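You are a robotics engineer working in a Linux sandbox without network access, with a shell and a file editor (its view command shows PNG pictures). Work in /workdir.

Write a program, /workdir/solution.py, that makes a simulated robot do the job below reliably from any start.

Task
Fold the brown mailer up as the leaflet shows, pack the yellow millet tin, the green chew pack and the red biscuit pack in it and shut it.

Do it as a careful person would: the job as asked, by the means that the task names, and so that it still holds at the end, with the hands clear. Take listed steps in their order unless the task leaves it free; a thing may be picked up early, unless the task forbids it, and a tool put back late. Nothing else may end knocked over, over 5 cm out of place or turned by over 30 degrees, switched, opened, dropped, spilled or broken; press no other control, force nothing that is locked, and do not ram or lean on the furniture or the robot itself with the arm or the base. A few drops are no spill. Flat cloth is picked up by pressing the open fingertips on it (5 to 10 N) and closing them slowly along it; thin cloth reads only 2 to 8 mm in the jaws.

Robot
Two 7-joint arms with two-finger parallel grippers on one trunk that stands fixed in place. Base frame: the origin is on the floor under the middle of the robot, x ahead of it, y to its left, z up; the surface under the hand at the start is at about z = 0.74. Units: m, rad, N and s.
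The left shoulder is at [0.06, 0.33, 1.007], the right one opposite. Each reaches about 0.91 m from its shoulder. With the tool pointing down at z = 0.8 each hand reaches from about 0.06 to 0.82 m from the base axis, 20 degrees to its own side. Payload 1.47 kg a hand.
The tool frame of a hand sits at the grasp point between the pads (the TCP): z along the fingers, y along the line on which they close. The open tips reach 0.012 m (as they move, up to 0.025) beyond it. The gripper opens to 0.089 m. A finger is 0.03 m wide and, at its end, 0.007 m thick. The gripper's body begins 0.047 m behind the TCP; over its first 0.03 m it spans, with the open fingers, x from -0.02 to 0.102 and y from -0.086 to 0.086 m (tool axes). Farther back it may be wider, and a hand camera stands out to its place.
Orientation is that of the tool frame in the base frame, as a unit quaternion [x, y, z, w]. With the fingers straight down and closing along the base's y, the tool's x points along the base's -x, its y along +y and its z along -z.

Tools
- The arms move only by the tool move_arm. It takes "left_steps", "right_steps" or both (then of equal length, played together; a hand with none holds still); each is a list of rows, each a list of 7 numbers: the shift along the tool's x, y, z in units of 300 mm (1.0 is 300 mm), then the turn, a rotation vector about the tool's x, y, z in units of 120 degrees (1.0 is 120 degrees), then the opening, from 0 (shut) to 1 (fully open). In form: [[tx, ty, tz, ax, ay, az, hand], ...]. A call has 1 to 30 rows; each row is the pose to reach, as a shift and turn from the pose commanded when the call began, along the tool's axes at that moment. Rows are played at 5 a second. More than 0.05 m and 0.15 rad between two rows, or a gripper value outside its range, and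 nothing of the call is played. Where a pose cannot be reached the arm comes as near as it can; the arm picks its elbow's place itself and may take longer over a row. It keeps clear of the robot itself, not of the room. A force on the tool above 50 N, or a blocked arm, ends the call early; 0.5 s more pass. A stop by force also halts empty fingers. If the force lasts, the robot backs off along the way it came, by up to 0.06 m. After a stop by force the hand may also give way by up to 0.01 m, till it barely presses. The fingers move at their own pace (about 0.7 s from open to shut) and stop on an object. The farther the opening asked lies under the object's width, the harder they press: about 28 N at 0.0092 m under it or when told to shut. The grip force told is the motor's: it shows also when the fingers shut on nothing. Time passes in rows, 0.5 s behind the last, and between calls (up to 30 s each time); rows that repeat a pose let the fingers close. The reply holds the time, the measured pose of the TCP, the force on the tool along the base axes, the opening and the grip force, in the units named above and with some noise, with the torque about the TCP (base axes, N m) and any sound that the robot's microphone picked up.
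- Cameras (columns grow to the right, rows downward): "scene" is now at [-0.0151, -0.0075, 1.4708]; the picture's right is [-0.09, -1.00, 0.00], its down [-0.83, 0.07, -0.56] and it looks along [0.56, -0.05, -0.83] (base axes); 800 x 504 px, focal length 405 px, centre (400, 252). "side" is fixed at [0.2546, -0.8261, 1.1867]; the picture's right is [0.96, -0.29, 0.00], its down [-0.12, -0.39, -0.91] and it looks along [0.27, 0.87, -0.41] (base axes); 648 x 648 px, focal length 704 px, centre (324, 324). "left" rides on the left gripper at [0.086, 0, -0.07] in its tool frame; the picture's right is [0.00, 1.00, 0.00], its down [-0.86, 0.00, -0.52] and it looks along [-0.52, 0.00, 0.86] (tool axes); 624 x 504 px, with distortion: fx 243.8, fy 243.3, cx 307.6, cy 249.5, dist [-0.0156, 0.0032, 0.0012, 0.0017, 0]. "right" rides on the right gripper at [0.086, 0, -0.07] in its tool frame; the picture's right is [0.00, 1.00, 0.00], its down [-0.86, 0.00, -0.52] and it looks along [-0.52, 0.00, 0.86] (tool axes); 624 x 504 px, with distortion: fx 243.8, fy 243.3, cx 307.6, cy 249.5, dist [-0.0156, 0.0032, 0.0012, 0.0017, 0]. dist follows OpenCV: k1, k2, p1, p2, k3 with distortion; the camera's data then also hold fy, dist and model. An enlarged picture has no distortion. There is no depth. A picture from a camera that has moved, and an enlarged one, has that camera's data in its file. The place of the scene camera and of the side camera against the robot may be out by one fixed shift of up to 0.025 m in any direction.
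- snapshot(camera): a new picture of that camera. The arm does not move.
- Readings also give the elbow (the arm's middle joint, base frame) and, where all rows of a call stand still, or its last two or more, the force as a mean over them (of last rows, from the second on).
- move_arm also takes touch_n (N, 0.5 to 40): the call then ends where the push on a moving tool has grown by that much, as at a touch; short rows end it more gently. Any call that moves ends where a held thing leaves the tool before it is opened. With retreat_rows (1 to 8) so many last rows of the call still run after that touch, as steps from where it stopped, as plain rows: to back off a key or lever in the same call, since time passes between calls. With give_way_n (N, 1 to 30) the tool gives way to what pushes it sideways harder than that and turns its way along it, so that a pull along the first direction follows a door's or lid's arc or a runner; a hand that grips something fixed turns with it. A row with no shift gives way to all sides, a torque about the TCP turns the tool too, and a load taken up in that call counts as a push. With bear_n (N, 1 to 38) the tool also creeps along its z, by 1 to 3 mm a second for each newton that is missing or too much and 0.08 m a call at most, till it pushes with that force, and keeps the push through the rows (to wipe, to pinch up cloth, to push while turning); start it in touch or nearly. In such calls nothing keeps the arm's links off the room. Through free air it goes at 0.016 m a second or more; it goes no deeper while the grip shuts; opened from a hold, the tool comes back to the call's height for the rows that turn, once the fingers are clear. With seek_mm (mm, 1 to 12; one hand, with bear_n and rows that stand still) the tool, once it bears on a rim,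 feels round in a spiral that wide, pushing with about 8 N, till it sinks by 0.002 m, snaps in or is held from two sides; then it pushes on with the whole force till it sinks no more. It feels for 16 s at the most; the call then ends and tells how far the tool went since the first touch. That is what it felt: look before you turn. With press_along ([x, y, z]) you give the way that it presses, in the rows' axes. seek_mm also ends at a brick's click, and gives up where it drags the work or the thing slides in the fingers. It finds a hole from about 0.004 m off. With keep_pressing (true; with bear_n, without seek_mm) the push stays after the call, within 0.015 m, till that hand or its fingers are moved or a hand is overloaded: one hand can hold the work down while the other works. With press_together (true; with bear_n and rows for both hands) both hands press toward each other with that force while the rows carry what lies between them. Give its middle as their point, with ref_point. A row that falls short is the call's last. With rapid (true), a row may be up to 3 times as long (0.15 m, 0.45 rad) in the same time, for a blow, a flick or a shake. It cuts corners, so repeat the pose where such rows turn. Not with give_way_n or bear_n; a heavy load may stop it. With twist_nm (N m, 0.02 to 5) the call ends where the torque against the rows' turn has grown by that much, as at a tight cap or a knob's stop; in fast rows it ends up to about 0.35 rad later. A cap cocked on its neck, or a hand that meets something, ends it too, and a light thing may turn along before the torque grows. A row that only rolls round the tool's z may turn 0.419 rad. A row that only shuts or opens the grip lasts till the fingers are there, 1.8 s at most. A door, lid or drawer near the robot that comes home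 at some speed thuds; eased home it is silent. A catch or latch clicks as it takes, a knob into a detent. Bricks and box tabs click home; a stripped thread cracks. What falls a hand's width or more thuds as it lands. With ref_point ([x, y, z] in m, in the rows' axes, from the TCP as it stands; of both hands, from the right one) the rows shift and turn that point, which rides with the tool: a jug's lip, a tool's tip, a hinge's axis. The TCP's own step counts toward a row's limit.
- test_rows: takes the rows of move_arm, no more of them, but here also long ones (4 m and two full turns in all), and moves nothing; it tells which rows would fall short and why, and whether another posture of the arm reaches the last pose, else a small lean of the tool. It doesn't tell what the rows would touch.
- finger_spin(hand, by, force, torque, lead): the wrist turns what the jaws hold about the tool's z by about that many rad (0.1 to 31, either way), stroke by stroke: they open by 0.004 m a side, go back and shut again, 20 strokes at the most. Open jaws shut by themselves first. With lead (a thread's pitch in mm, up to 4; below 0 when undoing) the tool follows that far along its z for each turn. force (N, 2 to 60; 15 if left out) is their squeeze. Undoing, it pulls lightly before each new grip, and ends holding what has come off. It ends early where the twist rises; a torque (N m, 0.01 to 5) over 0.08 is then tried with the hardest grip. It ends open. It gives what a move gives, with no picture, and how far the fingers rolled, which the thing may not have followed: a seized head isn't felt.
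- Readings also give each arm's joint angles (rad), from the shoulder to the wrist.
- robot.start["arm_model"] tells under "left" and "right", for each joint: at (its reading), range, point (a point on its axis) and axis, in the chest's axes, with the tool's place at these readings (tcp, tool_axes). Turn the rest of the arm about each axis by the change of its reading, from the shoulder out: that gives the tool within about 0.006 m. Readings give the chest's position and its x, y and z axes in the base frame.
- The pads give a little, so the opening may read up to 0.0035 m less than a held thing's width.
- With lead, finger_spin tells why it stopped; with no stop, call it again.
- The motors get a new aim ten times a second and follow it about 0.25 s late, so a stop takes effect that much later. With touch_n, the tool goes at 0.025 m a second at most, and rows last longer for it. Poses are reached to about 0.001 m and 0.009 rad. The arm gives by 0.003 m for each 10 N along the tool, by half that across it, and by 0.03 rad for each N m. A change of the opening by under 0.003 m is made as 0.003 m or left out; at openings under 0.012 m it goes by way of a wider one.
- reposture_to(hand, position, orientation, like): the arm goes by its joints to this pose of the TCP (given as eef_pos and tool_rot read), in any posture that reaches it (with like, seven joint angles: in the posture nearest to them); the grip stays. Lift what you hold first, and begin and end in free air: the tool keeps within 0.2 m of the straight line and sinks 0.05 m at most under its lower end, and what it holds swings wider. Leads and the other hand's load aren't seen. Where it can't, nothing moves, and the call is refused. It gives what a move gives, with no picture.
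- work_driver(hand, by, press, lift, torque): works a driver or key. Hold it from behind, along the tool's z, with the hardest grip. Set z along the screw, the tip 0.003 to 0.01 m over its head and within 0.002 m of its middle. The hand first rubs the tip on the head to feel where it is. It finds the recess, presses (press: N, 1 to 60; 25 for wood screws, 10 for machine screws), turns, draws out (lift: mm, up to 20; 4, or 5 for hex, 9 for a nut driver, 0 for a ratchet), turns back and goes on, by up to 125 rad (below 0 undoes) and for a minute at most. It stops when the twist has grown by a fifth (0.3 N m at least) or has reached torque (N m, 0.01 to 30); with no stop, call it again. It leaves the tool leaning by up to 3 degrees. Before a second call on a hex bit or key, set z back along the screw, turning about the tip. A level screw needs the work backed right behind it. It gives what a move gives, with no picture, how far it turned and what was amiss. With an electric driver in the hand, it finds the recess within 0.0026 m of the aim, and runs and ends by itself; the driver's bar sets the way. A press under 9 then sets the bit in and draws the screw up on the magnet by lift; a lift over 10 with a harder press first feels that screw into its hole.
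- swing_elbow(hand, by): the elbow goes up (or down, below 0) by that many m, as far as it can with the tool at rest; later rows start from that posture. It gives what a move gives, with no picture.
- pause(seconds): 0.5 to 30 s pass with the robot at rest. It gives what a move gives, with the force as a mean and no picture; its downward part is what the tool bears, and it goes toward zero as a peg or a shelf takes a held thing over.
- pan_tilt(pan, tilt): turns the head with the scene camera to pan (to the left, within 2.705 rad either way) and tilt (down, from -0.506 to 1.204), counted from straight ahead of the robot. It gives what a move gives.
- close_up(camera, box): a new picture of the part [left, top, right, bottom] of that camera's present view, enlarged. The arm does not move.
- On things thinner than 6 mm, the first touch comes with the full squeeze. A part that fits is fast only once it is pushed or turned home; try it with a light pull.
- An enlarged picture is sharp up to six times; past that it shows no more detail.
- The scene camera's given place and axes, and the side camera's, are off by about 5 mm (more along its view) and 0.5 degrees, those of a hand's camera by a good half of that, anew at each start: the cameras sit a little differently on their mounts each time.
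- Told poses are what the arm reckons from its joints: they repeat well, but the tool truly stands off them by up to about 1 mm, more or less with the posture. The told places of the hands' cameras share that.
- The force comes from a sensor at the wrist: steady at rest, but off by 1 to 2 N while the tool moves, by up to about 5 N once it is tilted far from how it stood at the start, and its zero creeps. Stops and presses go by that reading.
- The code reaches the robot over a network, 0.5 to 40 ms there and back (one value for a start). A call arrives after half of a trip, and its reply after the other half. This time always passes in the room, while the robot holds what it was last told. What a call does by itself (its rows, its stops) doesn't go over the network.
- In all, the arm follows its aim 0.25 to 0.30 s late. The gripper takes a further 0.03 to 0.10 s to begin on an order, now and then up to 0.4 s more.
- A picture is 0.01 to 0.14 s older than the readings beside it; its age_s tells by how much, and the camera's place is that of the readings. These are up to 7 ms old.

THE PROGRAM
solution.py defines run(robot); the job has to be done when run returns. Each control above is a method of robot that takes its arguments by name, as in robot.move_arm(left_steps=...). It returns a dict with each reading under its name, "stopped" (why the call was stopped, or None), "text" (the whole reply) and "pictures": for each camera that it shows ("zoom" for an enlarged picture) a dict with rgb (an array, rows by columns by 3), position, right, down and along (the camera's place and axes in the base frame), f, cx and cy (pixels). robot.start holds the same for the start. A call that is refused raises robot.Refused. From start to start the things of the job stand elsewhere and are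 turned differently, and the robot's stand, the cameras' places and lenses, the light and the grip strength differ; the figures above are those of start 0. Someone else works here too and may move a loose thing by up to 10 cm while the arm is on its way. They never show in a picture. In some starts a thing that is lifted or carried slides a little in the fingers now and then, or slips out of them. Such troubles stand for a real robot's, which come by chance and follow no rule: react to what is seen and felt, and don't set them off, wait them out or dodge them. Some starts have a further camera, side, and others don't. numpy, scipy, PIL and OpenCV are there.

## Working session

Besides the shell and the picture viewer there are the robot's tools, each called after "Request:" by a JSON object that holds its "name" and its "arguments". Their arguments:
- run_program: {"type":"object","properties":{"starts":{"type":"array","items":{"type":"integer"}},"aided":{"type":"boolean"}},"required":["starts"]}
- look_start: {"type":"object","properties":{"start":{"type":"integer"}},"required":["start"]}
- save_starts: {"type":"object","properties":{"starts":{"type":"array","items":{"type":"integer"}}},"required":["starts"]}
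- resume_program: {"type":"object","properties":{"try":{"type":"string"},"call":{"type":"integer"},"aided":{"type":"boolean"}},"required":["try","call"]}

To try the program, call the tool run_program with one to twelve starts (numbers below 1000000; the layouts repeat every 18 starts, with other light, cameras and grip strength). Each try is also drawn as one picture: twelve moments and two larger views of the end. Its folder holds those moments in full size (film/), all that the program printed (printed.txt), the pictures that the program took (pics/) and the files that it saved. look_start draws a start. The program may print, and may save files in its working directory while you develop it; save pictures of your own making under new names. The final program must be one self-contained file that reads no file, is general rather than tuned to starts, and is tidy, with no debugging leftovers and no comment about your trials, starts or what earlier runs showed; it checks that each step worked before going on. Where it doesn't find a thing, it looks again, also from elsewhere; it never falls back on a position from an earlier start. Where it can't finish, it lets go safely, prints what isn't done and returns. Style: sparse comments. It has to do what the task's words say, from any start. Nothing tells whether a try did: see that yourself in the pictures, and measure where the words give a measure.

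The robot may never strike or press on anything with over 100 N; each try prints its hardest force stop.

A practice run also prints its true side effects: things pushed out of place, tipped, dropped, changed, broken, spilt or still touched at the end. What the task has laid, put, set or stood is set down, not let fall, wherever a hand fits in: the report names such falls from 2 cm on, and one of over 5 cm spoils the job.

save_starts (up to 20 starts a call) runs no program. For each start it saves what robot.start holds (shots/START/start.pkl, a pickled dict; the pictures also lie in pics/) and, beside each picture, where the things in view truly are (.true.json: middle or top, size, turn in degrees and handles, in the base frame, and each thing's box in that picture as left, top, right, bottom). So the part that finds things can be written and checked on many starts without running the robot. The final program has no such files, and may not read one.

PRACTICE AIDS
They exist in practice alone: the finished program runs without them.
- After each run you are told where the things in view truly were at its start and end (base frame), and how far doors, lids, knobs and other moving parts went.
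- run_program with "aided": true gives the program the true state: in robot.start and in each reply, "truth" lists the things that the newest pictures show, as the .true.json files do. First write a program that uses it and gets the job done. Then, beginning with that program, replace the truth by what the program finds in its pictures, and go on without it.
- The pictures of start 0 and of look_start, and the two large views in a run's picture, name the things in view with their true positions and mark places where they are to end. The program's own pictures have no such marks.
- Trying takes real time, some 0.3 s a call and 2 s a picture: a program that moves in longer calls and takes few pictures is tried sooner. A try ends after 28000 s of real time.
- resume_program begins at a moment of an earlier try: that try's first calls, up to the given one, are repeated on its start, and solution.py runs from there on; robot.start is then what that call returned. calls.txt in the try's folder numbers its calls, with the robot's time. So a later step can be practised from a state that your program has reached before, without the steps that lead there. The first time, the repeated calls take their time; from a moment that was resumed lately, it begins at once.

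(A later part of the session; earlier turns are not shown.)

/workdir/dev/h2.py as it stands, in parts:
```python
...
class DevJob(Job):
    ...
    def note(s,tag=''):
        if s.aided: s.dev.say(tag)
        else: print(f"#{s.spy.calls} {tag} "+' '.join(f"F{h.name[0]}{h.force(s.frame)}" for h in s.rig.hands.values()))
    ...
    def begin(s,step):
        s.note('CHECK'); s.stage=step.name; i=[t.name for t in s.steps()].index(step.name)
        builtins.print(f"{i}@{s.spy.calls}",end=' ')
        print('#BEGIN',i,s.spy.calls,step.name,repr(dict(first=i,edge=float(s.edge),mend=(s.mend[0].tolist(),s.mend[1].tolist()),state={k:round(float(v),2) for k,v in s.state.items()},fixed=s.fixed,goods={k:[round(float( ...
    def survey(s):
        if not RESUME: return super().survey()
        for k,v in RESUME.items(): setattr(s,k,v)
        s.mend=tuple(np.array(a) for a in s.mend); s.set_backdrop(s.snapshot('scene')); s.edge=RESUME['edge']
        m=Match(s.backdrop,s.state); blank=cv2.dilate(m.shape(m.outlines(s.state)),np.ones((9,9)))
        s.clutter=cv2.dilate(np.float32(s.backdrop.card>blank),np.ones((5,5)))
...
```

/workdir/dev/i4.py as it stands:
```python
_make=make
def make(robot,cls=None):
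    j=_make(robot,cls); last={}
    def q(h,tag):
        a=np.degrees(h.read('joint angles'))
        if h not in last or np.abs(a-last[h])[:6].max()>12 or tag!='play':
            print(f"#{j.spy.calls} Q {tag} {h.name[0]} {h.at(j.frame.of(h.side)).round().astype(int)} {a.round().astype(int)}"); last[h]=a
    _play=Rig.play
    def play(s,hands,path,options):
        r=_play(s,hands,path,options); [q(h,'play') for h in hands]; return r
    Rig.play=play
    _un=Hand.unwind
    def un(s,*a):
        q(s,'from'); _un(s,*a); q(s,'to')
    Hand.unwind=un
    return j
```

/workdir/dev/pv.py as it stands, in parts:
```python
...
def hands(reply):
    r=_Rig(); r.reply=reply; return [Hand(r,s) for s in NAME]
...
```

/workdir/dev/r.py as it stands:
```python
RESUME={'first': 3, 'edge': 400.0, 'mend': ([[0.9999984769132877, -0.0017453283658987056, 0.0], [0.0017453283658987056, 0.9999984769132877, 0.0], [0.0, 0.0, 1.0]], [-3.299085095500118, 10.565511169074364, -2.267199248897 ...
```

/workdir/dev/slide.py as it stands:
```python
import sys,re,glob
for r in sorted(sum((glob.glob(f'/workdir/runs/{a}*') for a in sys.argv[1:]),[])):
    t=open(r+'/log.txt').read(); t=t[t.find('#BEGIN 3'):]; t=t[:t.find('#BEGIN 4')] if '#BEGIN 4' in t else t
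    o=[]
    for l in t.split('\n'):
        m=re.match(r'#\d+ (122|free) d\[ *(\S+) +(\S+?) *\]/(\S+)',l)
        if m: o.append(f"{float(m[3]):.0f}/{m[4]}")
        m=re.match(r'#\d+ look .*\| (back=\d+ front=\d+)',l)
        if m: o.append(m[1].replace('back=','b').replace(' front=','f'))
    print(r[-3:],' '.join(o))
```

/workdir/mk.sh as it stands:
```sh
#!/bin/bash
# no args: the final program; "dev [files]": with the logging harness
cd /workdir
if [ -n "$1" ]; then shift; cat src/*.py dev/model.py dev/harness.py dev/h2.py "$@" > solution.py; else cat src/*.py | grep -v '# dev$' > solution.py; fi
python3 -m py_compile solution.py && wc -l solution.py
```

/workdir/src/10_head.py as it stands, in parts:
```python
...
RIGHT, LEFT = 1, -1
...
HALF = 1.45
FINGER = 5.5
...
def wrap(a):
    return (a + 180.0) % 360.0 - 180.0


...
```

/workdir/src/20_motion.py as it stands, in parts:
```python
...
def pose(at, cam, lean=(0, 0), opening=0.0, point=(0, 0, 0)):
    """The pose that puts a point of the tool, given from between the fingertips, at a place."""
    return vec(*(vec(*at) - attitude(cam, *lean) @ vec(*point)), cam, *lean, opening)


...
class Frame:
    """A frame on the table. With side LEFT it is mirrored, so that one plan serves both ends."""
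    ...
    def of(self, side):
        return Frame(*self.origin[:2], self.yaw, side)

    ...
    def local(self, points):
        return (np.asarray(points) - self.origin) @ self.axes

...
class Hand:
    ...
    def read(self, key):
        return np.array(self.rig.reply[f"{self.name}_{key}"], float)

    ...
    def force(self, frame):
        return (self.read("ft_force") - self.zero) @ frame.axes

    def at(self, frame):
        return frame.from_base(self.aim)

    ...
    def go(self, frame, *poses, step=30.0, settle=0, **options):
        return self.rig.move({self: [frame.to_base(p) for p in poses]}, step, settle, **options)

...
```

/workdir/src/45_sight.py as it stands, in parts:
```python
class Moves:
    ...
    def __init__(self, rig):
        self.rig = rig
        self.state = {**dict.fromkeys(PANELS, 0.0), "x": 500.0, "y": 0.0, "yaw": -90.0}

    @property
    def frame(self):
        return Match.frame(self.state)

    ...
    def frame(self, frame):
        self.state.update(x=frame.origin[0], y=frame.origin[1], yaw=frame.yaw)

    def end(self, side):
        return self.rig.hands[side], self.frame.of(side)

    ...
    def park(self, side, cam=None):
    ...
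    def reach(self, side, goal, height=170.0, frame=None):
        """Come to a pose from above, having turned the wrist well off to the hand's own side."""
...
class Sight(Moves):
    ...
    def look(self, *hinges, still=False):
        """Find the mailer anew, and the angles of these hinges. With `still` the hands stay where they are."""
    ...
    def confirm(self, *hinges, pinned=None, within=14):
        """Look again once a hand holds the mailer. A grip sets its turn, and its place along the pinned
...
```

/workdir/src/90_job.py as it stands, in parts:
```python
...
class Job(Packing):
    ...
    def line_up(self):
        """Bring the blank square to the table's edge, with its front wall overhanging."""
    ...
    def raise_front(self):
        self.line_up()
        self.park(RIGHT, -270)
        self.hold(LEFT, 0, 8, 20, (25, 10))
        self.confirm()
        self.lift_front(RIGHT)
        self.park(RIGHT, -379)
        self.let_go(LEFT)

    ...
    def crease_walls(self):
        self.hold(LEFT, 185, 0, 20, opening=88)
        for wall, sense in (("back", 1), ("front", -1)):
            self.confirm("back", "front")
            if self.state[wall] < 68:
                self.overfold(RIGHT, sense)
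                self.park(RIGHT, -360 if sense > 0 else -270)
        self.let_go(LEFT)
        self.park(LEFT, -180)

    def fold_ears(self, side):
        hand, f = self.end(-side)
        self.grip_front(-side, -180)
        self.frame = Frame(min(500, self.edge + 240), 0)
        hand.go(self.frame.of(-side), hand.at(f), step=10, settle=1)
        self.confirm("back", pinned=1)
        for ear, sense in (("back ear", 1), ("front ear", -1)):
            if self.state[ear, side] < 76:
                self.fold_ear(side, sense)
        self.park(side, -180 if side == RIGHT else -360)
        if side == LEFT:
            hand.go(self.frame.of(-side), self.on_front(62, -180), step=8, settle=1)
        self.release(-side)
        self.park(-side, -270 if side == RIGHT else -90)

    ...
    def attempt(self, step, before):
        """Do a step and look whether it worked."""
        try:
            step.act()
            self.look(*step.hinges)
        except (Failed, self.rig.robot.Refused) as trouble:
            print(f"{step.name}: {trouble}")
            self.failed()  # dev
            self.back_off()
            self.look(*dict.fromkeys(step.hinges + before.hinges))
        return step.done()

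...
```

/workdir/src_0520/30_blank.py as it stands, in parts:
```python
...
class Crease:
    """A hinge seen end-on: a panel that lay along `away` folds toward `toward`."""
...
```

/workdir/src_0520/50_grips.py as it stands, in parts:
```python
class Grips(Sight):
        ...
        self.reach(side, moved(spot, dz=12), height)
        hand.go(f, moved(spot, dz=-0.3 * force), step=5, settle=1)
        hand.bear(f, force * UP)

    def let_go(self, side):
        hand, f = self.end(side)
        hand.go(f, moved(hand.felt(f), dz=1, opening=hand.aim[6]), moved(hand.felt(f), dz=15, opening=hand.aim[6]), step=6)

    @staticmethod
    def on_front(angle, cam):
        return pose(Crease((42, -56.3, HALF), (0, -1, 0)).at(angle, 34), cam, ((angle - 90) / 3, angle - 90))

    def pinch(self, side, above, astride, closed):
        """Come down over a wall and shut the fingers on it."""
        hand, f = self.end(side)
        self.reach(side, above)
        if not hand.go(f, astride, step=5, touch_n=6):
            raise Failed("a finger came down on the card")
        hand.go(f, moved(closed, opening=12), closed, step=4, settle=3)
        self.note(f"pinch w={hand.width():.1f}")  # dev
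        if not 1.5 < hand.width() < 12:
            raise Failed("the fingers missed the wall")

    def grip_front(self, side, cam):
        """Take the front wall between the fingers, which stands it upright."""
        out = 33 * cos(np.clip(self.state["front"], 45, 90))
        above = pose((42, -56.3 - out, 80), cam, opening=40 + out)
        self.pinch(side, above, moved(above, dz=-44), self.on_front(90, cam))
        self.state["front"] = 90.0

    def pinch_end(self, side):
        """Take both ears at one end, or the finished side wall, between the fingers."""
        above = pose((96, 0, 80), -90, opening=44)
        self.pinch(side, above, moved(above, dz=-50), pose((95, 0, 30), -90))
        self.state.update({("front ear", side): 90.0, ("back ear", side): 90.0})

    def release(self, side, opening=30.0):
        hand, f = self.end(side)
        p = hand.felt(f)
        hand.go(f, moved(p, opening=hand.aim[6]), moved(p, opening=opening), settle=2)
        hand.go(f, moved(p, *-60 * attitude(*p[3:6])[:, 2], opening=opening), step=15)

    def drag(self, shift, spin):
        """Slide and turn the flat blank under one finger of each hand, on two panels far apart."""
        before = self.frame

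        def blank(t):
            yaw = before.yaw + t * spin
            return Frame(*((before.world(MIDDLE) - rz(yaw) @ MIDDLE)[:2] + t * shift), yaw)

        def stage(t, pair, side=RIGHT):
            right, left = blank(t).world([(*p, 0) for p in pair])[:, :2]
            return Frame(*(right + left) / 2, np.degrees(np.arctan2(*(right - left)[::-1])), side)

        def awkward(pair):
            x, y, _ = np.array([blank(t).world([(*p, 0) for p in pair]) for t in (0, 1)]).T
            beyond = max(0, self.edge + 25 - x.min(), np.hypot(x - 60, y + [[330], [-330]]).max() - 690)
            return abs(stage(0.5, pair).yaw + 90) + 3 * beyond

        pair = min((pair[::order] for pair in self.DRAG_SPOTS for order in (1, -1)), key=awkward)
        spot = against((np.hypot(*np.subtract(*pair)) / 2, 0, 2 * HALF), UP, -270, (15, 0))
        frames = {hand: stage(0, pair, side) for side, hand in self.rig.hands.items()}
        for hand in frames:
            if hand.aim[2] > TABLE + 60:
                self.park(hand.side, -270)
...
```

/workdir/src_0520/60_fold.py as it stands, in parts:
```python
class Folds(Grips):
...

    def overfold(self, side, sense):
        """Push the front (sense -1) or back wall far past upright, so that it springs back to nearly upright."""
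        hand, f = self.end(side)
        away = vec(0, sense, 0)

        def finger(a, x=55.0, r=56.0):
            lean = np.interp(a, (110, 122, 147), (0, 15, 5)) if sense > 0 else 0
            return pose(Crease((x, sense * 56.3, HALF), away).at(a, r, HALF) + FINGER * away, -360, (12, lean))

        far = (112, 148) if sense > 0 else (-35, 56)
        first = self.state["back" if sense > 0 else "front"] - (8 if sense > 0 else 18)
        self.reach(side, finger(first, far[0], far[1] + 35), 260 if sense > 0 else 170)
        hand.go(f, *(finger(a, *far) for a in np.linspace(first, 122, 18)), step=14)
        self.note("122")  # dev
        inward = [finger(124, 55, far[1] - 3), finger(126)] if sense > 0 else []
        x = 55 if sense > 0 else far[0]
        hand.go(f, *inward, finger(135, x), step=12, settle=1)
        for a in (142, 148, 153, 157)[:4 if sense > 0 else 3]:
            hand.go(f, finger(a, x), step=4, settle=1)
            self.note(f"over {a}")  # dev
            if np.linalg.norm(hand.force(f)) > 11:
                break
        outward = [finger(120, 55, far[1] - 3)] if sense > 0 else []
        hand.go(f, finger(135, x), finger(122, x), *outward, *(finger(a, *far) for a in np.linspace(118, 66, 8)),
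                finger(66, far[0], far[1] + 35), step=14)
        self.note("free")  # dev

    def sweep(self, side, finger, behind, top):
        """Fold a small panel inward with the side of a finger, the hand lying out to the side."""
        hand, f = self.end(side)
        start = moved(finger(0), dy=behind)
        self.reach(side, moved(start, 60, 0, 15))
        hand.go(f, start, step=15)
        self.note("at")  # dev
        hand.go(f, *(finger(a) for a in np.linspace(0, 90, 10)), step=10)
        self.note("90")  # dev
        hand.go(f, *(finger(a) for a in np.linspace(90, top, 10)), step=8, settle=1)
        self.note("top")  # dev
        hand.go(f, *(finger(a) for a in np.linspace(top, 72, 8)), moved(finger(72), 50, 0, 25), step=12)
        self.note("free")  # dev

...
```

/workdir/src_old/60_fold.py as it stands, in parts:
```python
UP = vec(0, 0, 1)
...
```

```bash
cd /workdir; python3 dev/slide.py 048 050 055 056 058 072 | cut -c1-110; cmp runs/058_start200/solution.py runs/070_start300/solution.py; diff <(sed -n '/def overfold/,/def sweep/p;/def crease_walls/,/def fold_ears/p' runs/058_start200/solution.py) <(sed -n '/def overfold/,/def sweep/p;/def crease_walls/,/def fold_ears/p' runs/070_start300/solution.py); for s in 304 309 310 311; do awk '/#BEGIN 1/{p=1} /#BEGIN 4/{p=0} p' runs/070_start$s/log.txt | grep -oE "front=[0-9]+" | tr '\n' ' '; echo; done
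```

```text
runs/058_start200/solution.py runs/070_start300/solution.py differ: byte 708, line 25
front=7 front=14 front=23 front=35 front=54 front=94 front=48 front=46 front=46 front=45 front=42 front=44 front=41 front=45 front=41 front=45 front=41 front=45 front=41 front=45 front=41 front=45 front=41 front=45 front=41 front=45 front=41 front=45 front=41 front=45 front=41 front=41 
front=7 front=14 front=24 front=36 front=55 front=94 front=48 front=46 front=46 front=48 front=45 front=112 front=130 front=135 front=139 front=76 front=75 front=76 front=89 front=89 front=91 front=90 front=90 front=89 front=90 front=89 front=89 
front=7 front=14 front=23 front=36 front=55 front=94 front=48 front=46 front=46 front=48 front=45 front=113 front=131 front=136 front=139 front=76 front=75 front=76 front=89 front=89 front=91 front=90 front=90 front=90 front=89 front=89 
front=7 front=14 front=24 front=37 front=55 front=95 front=48 front=46 front=46 front=45 front=45 front=106 front=125 front=132 front=135 front=73 front=75 front=73 front=89 front=89 front=89 front=89 front=91 front=90 front=90 front=91 front=90 front=90 front=89 front=89 Traceback (most recent call last):
  File "/workdir/dev/slide.py", line 3, in <module>
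    t=open(r+'/log.txt').read(); t=t[t.find('#BEGIN 3'):]; t=t[:t.find('#BEGIN 4')] if '#BEGIN 4' in t else t
      ~~~~^^^^^^^^^^^^^^
FileNotFoundError: [Errno 2] No such file or directory: '/workdir/runs/048_start1/log.txt'
```

```bash
cd /workdir; python3 dev/slide.py 050 055 056 058 072 | cut -c1-110; for s in 304 309 310 311 305; do echo $s; grep -E "stopped in row" runs/070_start$s/log.txt | cut -c1-90| head -5; done
```

```text
t11 b42f45 -1/-0.2 -2/-0.2 b78f45 1/0.5 4/1.4 b75f81
t15 b39f45 1/-0.2 1/-0.2 b75f45 3/-0.0 4/0.1 b75f78
rt6 b42f45 1/-0.2 -0/-0.5 b78f45 5/0.4 8/1.4 b78f78
rt9 b45f45 3/-0.2 2/-0.4 b69f45 5/0.1 5/0.1 b69f78
t14 
rt5 
rt9 
181 b42f48 1/-0.9 0/-0.9 b78f45 3/0.4 6/1.1 b78f78
184 b42f45 2/0.1 -0/-0.5 b78f45 5/0.9 7/1.4 b75f81
185 b42f48 2/-0.3 2/-0.4 b78f48 22/5.2 22/5.3 b75f75
187 b45f48 3/0.2 2/-0.3 b78f45 6/1.0 8/1.2 b78f78
188 b42f48 4/0.2 2/-0.7 b69f45 14/3.3 14/3.3 b69f78
190 b45f45 -2/-1.1 -2/-1.0 b78f45 2/0.5 4/0.9 b75f78
192 b45f45 1/-0.1 0/-0.5 b78f45 6/0.9 7/1.0 b78f81
193 b42f48 0/-0.6 -0/-0.6 b78f45 4/0.9 7/1.8 b75f81
194 b45f48 3/-0.6 2/-0.5 b78f45 5/0.9 7/1.4 b75f81
197 b45f45 0/-0.0 -2/-0.3 b78f45 3/0.8 6/1.4 b78f81
200 b42f42 -0/-0.4 -1/-0.2 b78f42 4/0.5 7/1.4 b75f78
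201 b45f45 2/0.2 1/0.1 b81f45 4/1.2 7/1.9 b78f81
202 b42f48 -1/-0.8 -1/-0.4 b75f45 2/1.0 5/1.5 b75f81
203 b42f48 1/-0.5 -0/-0.6 b78f45 1/0.4 4/1.1 b75f78
204 b45f45 0/1.0 -1/0.2 b78f45 3/1.2 5/1.6 b75f75
205 b42f45 -0/-0.4 -1/-0.6 b78f45 4/1.2 7/1.7 b75f81
206 b42f45 0/0.3 -0/-0.0 b78f42 1/0.8 5/1.7 b75f78
207 b42f45 1/-0.0 -1/-0.5 b78f45 4/0.7 8/1.7 b78f78
208 b45f45 1/-0.4 -0/-0.6 b78f45 3/0.7 8/1.8 b75f81
209 b45f45 -0/0.0 -1/-0.5 b78f45 3/0.4 6/1.3 b78f81
210 b45f45 0/-0.4 -1/-0.4 b84f42 4/1.7 4/1.8 b81f78
211 b42f48 0/0.1 -1/0.2 b78f45 2/1.2 4/1.6 b75f78
306 b42f45 0/0.3 -2/-0.3 b78f45 3/0.7 5/1.2 b75f81
304
  >>#32 stopped in row 5 (right hand): the force on the tool changed by as much as was ask
  >>#48 stopped in row 6 (right hand): the force on the tool changed by as much as was ask
  >>#158 stopped in row 17 (left hand): the held thing left the tool; the commanded pose i
  >>#186 stopped in row 3 (left hand): the held thing left the tool; the commanded pose is
  >>#202 stopped in row 3 (left hand): the held thing left the tool; the commanded pose is
309
  >>#34 stopped in row 5 (right hand): the force on the tool changed by as much as was ask
  >>#52 stopped in row 6 (left hand): the force on the tool changed by as much as was aske
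  >>#70 stopped in row 6 (right hand): the force on the tool changed by as much as was ask
  >>#179 stopped in row 5 (left hand): the held thing left the tool; the commanded pose is
  >>#248 stopped in row 12 (left hand): the held thing left the tool; the commanded pose i
310
  >>#34 stopped in row 6 (left hand): the force on the tool changed by as much as was aske
  >>#52 stopped in row 5 (right hand): the force on the tool changed by as much as was ask
  >>#180 stopped in row 4 (left hand): the held thing left the tool; the commanded pose is
  >>#278 stopped in row 12 (right hand): the held thing left the tool; the commanded pose 
  >>#319 stopped in row 4 (right hand): the force on the tool changed by as much as was as
311
  >>#34 stopped in row 6 (right hand): the force on the tool changed by as much as was ask
  >>#169 stopped in row 6 (left hand): the held thing left the tool; the commanded pose is
  >>#287 stopped in row 12 (right hand): the held thing left the tool; the commanded pose 
  >>#318 stopped in row 6 (right hand): the held thing left the tool; the commanded pose i
packing the green chew pack: stopped in row 6 (right hand): the held thing left the tool; 
305
  >>#33 stopped in row 6 (right hand): the force on the tool changed by as much as was ask
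  >>#53 stopped in row 5 (left hand): the force on the tool changed by as much as was aske
  >>#179 stopped in row 5 (left hand): the held thing left the tool; the commanded pose is
  >>#315 stopped in row 5 (right hand): the force on the tool changed by as much as was as
  >>#338 stopped in row 5 (right hand): the force on the tool changed by as much as was as
```

```bash
cd /workdir; cat > dev/sub.py <<'E'
def sub(f,a,b):
    f='/workdir/src/'+f; t=open(f).read(); assert t.count(a)==1,(f,a,t.count(a)); open(f,'w').write(t.replace(a,b))
def between(f,a,b,new):
    f='/workdir/src/'+f; t=open(f).read(); i=t.index(a); j=t.index(b,i); open(f,'w').write(t[:i]+new+t[j:])
E
python3 - <<'E'
exec(open('/workdir/dev/sub.py').read())
between('60_fold.py','    def overfold(','    def sweep(','''    @staticmethod
    def overfold(hand, f, way):
        """Push a wall on far past upright, so that it springs back to nearly upright."""
        for p in way:
            hand.go(f, p, step=4, settle=1)
            if np.linalg.norm(hand.force(f)) > 11:
                break

    def crease_back(self, side):
        """Swing the lid over by its wing, then move in to push on the back wall itself."""
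        hand, f = self.end(side)

        def finger(a, x=55.0, r=56.0):
            crease = Crease((x, 56.3, HALF), (0, 1, 0))
            lean = np.interp(a, (110, 122, 147), (0, 15, 5))
            return pose(crease.at(a, r, HALF) + FINGER * crease.away, -360, (12, lean))

        first = self.state["back"] - 8
        self.reach(side, finger(first, 112, 183), 260)
        hand.go(f, *(finger(a, 112, 148) for a in np.linspace(first, 122, 18)), step=14)
        self.note("122")  # dev
        hand.go(f, finger(124, r=145), finger(126), finger(135), step=12, settle=1)
        self.overfold(hand, f, map(finger, (142, 148, 153, 157)))
        self.note("over")  # dev
        hand.go(f, finger(135), finger(122), finger(120, r=145),
                *(finger(a, 112, 148) for a in np.linspace(118, 66, 8)), finger(66, 112, 183), step=14)
        self.note("free")  # dev

    def crease_front(self, side):
        """Follow the top edge with the back of the finger, and from upright on push with its tip."""
        hand, f = self.end(side)
        crease = Crease((-35, -56.3, HALF), (0, -1, 0))

        def edge(a, gap=0.0):
            return pose(crease.at(a, 66, HALF) + (13 + gap) * crease.away - 16 * UP, -360, (12, 0))

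        def finger(a, r=56.0):
            return pose(crease.at(a, r, HALF) + FINGER * crease.away, -360, (12, 0))

        first = self.state["front"] - 10
        self.reach(side, edge(first, 20))
        hand.go(f, *map(edge, np.linspace(first, 90, 11)), *map(finger, np.linspace(92, 135, 9)), step=7, settle=1)
        self.note("122")  # dev
        self.overfold(hand, f, map(finger, (142, 148, 153)))
        self.note("over")  # dev
        hand.go(f, *map(finger, np.linspace(135, 66, 10)), finger(66, 91), step=14)
        self.note("free")  # dev

''')
sub('90_job.py','''        for wall, sense in (("back", 1), ("front", -1)):
            self.confirm("back", "front")
            if self.state[wall] < 68:
                self.overfold(RIGHT, sense)
                self.park(RIGHT, -360 if sense > 0 else -270)
''','''        for wall, crease, cam in (("back", self.crease_back, -360), ("front", self.crease_front, -270)):
            self.confirm("back", "front")
            if self.state[wall] < 68:
                crease(RIGHT)
                self.park(RIGHT, cam)
''')
sub('90_job.py','''        self.line_up()
''','''        self.line_up()
        self.berth = self.frame
''')
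sub('90_job.py','''        hand, f = self.end(-side)
        self.grip_front(-side, -180)
        self.frame = Frame(min(500, self.edge + 240), 0)
        hand.go(self.frame.of(-side), hand.at(f), step=10, settle=1)
''','''        self.berth = Frame(min(500, self.edge + 240), 0)
        self.bring(-side, -180)
''')
sub('90_job.py','''            hand.go(self.frame.of(-side), self.on_front(62, -180), step=8, settle=1)
''','''            self.rig.hands[RIGHT].go(self.frame, self.on_front(62, -180), step=8, settle=1)
''')
sub('90_job.py','''        try:
            step.act()
''','''        try:
            self.recentre()
            step.act()
''')
sub('50_grips.py','''    def drag(self, shift, spin):''','''    def bring(self, side, cam):
        """Take the mailer by its front wall and slide it to the place where it is worked on."""
        hand, f = self.end(side)
        self.grip_front(side, cam)
        self.frame = self.berth
        hand.go(self.frame.of(side), hand.at(f), step=10, settle=1)

    def recentre(self):
        if self.berth is None or self.state["front"] < 25 or self.state["lid"] > 22:
            return
        off = self.berth.local(self.frame.origin)
        if np.linalg.norm(off) > 35 or abs(wrap(self.frame.yaw - self.berth.yaw)) > 10:
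            side = RIGHT if off[0] > 0 else LEFT
            self.note("recentre")  # dev
            self.park(-side, -270)
            self.bring(side, -360)
            self.release(side)
            self.park(side, -270)
            self.look("back", "front")

    def drag(self, shift, spin):''')
sub('45_sight.py','''"y": 0.0, "yaw": -90.0}
''','''"y": 0.0, "yaw": -90.0}
        self.berth = None
''')
E
sed -i "s/fixed=s.fixed,goods/fixed=s.fixed,berth=s.berth and (*s.berth.origin[:2].round(1).tolist(),round(float(s.berth.yaw),1)),goods/; s/        s.mend=tuple(np.array(a) for a in s.mend); s.set_backdrop/        s.berth=s.berth and Frame(*s.berth)\n&/" dev/h2.py
python3 dev/res.py 070_start304 3 1; sed -i 's/^RESUME={/RESUME={"berth":(475,-40,-90),/' dev/r.py; cat > dev/i7.py <<'E'
_steps=DevJob.steps; DevJob.steps=lambda s:list(_steps(s))[:6]
E
./mk.sh dev dev/r.py dev/i7.py dev/i4.py
```

```text
#BEGIN 3 170 creasing the long walls 
1795 solution.py
```

Request:
{"name": "resume_program", "arguments": {"try": "070_start304", "call": 170, "aided": true}}

```text
start 304: the program ran to its end; ended at 459 s after 70 calls; force stops 0; side effects: none; picture: runs/077_start304/film.png
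truly, at the start (base frame, m): brown mailer middle [0.572, 0.004, 0.741], turned -102.0 degrees; yellow millet tin middle [0.634, 0.356, 0.748], turned -116.0 degrees; brown mailer inside top [0.576, 0.003, 0.743], turned -102.0 degrees; green chew pack middle [0.595, -0.295, 0.748], turned -119.0 degrees; red biscuit pack middle [0.776, -0.224, 0.748], turned 151.0 degrees; brown mailer right inner wall middle [0.53, -0.195, 0.741], turned to 0.0 degrees (shut 90.0, open 0.0); brown mailer right wall top middle [0.537, -0.16, 0.741], turned to 0.0 degrees (shut 90.0, open 0.0); brown mailer right back ear middle [0.634, -0.132, 0.741], turned to 0.0 degrees (shut 90.0, open 0.0); brown mailer right outer wall middle [0.545, -0.125, 0.741], turned to -0.0 degrees (shut 90.0, open 0.0); brown mailer right lid wing middle [0.723, -0.142, 0.741], turned to 0.0 degrees (shut 90.0, open 0.0); brown mailer right front ear middle [0.461, -0.095, 0.741], turned to -0.0 degrees (shut 90.0, open 0.0); brown mailer left front ear middle [0.511, 0.14, 0.741], turned to -0.0 degrees (shut 90.0, open 0.0); brown mailer back wall middle [0.66, -0.015, 0.741], turned to -0.0 degrees (shut 90.0, open 0.0); brown mailer front wall middle [0.485, 0.022, 0.741], turned to 0.0 degrees (shut 90.0, open 0.0); brown mailer lid middle [0.746, -0.033, 0.741], turned to -0.0 degrees (shut 90.0, open 0.0); brown mailer left outer wall middle [0.6, 0.132, 0.741], turned to -0.0 degrees (shut 90.0, open 0.0)
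truly, at the end (base frame, m): brown mailer middle [0.503, 0.0, 0.741], turned -90.0 degrees; yellow millet tin middle [0.634, 0.356, 0.748], turned -116.0 degrees; brown mailer inside top [0.507, 0.0, 0.743], turned -90.0 degrees; green chew pack middle [0.601, -0.339, 0.748], turned -119.0 degrees; red biscuit pack middle [0.479, -0.339, 0.748], turned 151.0 degrees; brown mailer right lid wing middle [0.606, -0.112, 0.853], turned to 1.3 degrees (shut 90.0, open 0.0); brown mailer left lid wing middle [0.607, 0.111, 0.853], turned to 1.2 degrees (shut 90.0, open 0.0); brown mailer left inner wall middle [0.505, 0.204, 0.742], turned to 0.2 degrees (shut 90.0, open 0.0); brown mailer right inner wall middle [0.502, -0.203, 0.742], turned to -0.1 degrees (shut 90.0, open 0.0); brown mailer left front ear middle [0.459, 0.097, 0.78], turned to 87.2 degrees (shut 90.0, open 0.0); brown mailer right front ear middle [0.458, -0.095, 0.78], turned to 87.5 degrees (shut 90.0, open 0.0); brown mailer left wall top middle [0.504, 0.168, 0.742], turned to -0.2 degrees (shut 90.0, open 0.0); brown mailer right wall top middle [0.502, -0.167, 0.742], turned to 0.1 degrees (shut 90.0, open 0.0); brown mailer right back ear middle [0.549, -0.098, 0.78], turned to 82.6 degrees (shut 90.0, open 0.0); brown mailer left back ear middle [0.55, 0.098, 0.78], turned to 83.1 degrees (shut 90.0, open 0.0); brown mailer left outer wall middle [0.504, 0.132, 0.742], turned to 0.5 degrees (shut 90.0, open 0.0)
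truly, parts that move: brown mailer right inner wall turns from 90 (shut) to 0 (open) degrees: 0 at the start, -0.1 to 0 on the way, -0.1 at the end; brown mailer right wall top turns from 90 (shut) to 0 (open) degrees: 0 at the start, 0 to 0.1 on the way, 0.1 at the end; brown mailer right back ear turns from 90 (shut) to 0 (open) degrees: 0 at the start, -0.6 to 159.2 on the way, 82.6 at the end; brown mailer right outer wall turns from 90 (shut) to 0 (open) degrees: -0 at the start, -0 to 0.4 on the way, 0 at the end; brown mailer right lid wing turns from 90 (shut) to 0 (open) degrees: 0 at the start, 0 to 1.4 on the way, 1.3 at the end; brown mailer right front ear turns from 90 (shut) to 0 (open) degrees: -0 at the start, -34.6 to 167.8 on the way, 87.5 at the end; brown mailer left front ear turns from 90 (shut) to 0 (open) degrees: -0 at the start, -34.6 to 167.2 on the way, 87.2 at the end; brown mailer back wall turns from 90 (shut) to 0 (open) degrees: -0 at the start, -0 to 83.5 on the way, 66.9 at the end
3@1 #12 look v0 0.96 at 476,-17,-90 err[ 0.1 -0.5]/0.2 RfE=0/-14 LfE=0/-15 | back=69 front=84
#19 look v1 0.97 at 476,-16,-90 err[-0.1 -0.1]/0.2 RfE=0/-14 LfE=0/-15 | back=69 front=84
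#20 look v2 0.97 at 476,-16,-90 err[ 0.2 -0.1]/0.3 RfE=0/-14 LfE=0/-15 | back=69 front=84
#25 look v3 0.97 at 476,-16,-90 err[ 0.1 -0.2]/0.0 RfE=0/-14 LfE=0/-15 | back=69 front=84
4@25 5@47 The mailer is folded, packed and shut.
END 70 Rwing=1 Lwing=1 Linner=0 Rinner=-0 Rtop=0 Ltop=-0 RbE=83 Router=0 flap=0 front=68 back=67 lid=0 Louter=0 LbE=83 [array([339.4,  97.5,   8. ]), array([339.4, -24.5,   8. ]), array([-355.6,  130.5,    8. ])]
```

```bash
cd /workdir; grep -v " Q " runs/077_start304/log.txt | cut -c1-170 | head -30
```

```text
#1 CHECK d[-12.8 -48.2]/-11.6 Rwing=1 RfE=-15 LfE=-15
#BEGIN 3 1 creasing the long walls {'first': 3, 'edge': 400.0, 'mend': ([[0.9999984769132877, -0.0017453283658987056, 0.0], [0.0017453283658987056, 0.9999984769132877, 0.
#1 recentre d[-12.8 -48.2]/-11.6 
#6 pinch w=3.2 d[-22.9   1.4]/0.3 front=90 back=72 Fl[0.1 0.6 1.8]
#12 look v0 0.96 at 476,-17,-90 err[ 0.1 -0.5]/0.2 RfE=0/-14 LfE=0/-15 | back=69 front=84
#19 look v1 0.97 at 476,-16,-90 err[-0.1 -0.1]/0.2 RfE=0/-14 LfE=0/-15 | back=69 front=84
#20 look v2 0.97 at 476,-16,-90 err[ 0.2 -0.1]/0.3 RfE=0/-14 LfE=0/-15 | back=69 front=84
  >>#21 stopped in row 5 (left hand): the held thing left the tool; the commanded pose is now the measured one
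#25 look v3 0.97 at 476,-16,-90 err[ 0.1 -0.2]/0.0 RfE=0/-14 LfE=0/-15 | back=69 front=84
#25 CHECK d[-0.1  0.2]/0.0 RfE=-14 LfE=-15 front=85 back=70
#BEGIN 4 25 folding the right ears {'first': 4, 'edge': 400.0, 'mend': ([[0.9999984769132877, -0.0017453283658987056, 0.0], [0.0017453283658987056, 0.9999984769132877, 0.
#28 pinch w=2.9 d[-0.5 -0.1]/0.2 front=90
#30 look v4 0.88 at 500,-1,-90 err[ 1.1 -0.9]/-0.1 RfE=0/-14 LfE=0/-15 | back=63
#32 at d[-1.1  0.4]/0.3 back=69
#33 90 d[-1.4  0.2]/0.4 RbE=88 back=82
#34 top d[-1.4  0.8]/0.4 RbE=159 back=62 Fr[ 0.7 -1.   0.5] Fl[-1.2  0.8  0.5]
#35 free d[-0.9  0.2]/0.0 RbE=83 back=64
#37 at d[-0.9  0.2]/0.0 
#38 90 d[-1.4  0.4]/0.3 RfE=88 back=65
#39 top d[-0.8 -0.2]/0.0 RfE=168 !hh23cam
#40 free d[-0.9  0.2]/0.0 RfE=88
#47 look v5 0.87 at 500,1,-90 err[-0.4  0.2]/-0.3 LfE=0/-15 | back=63 front=87 RbE=81 RfE=90
#47 CHECK d[ 0.4 -0.2]/0.3 RfE=88 RbE=83 LfE=-15 front=86 back=66
#BEGIN 5 47 folding the left ears {'first': 5, 'edge': 400.0, 'mend': ([[0.9999984769132877, 0.0017453283658977132, 0.0], [-0.0017453283658977132, 0.9999984769132877, 0.0
#50 pinch w=2.9 d[0.5 1. ]/0.3 front=90 Fr[-0.2 -0.4  0.9]
#52 look v6 0.90 at 502,-0,-90 err[-0.8  0.8]/-0.2 LfE=0/-15 | back=63
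#54 at d[0.3 1.4]/-0.3 
#55 90 d[0.5 0.4]/-0.2 back=84 LbE=88 Fr[ 0.8 -0.9  0.4] Fl[-1.   0.1  0.4]
#56 top d[0.3 1.4]/-0.3 back=63 LbE=160 !l:cam-Lwing3
#57 free d[-0.1  0.8]/0.0 Lwing=1 back=64 LbE=83
```

```bash
cd /workdir; cat > dev/i7.py <<'E'
_steps=DevJob.steps; DevJob.steps=lambda s:list(_steps(s))[:4]
E
./mk.sh dev dev/i7.py dev/i4.py
```

```text
1794 solution.py
```

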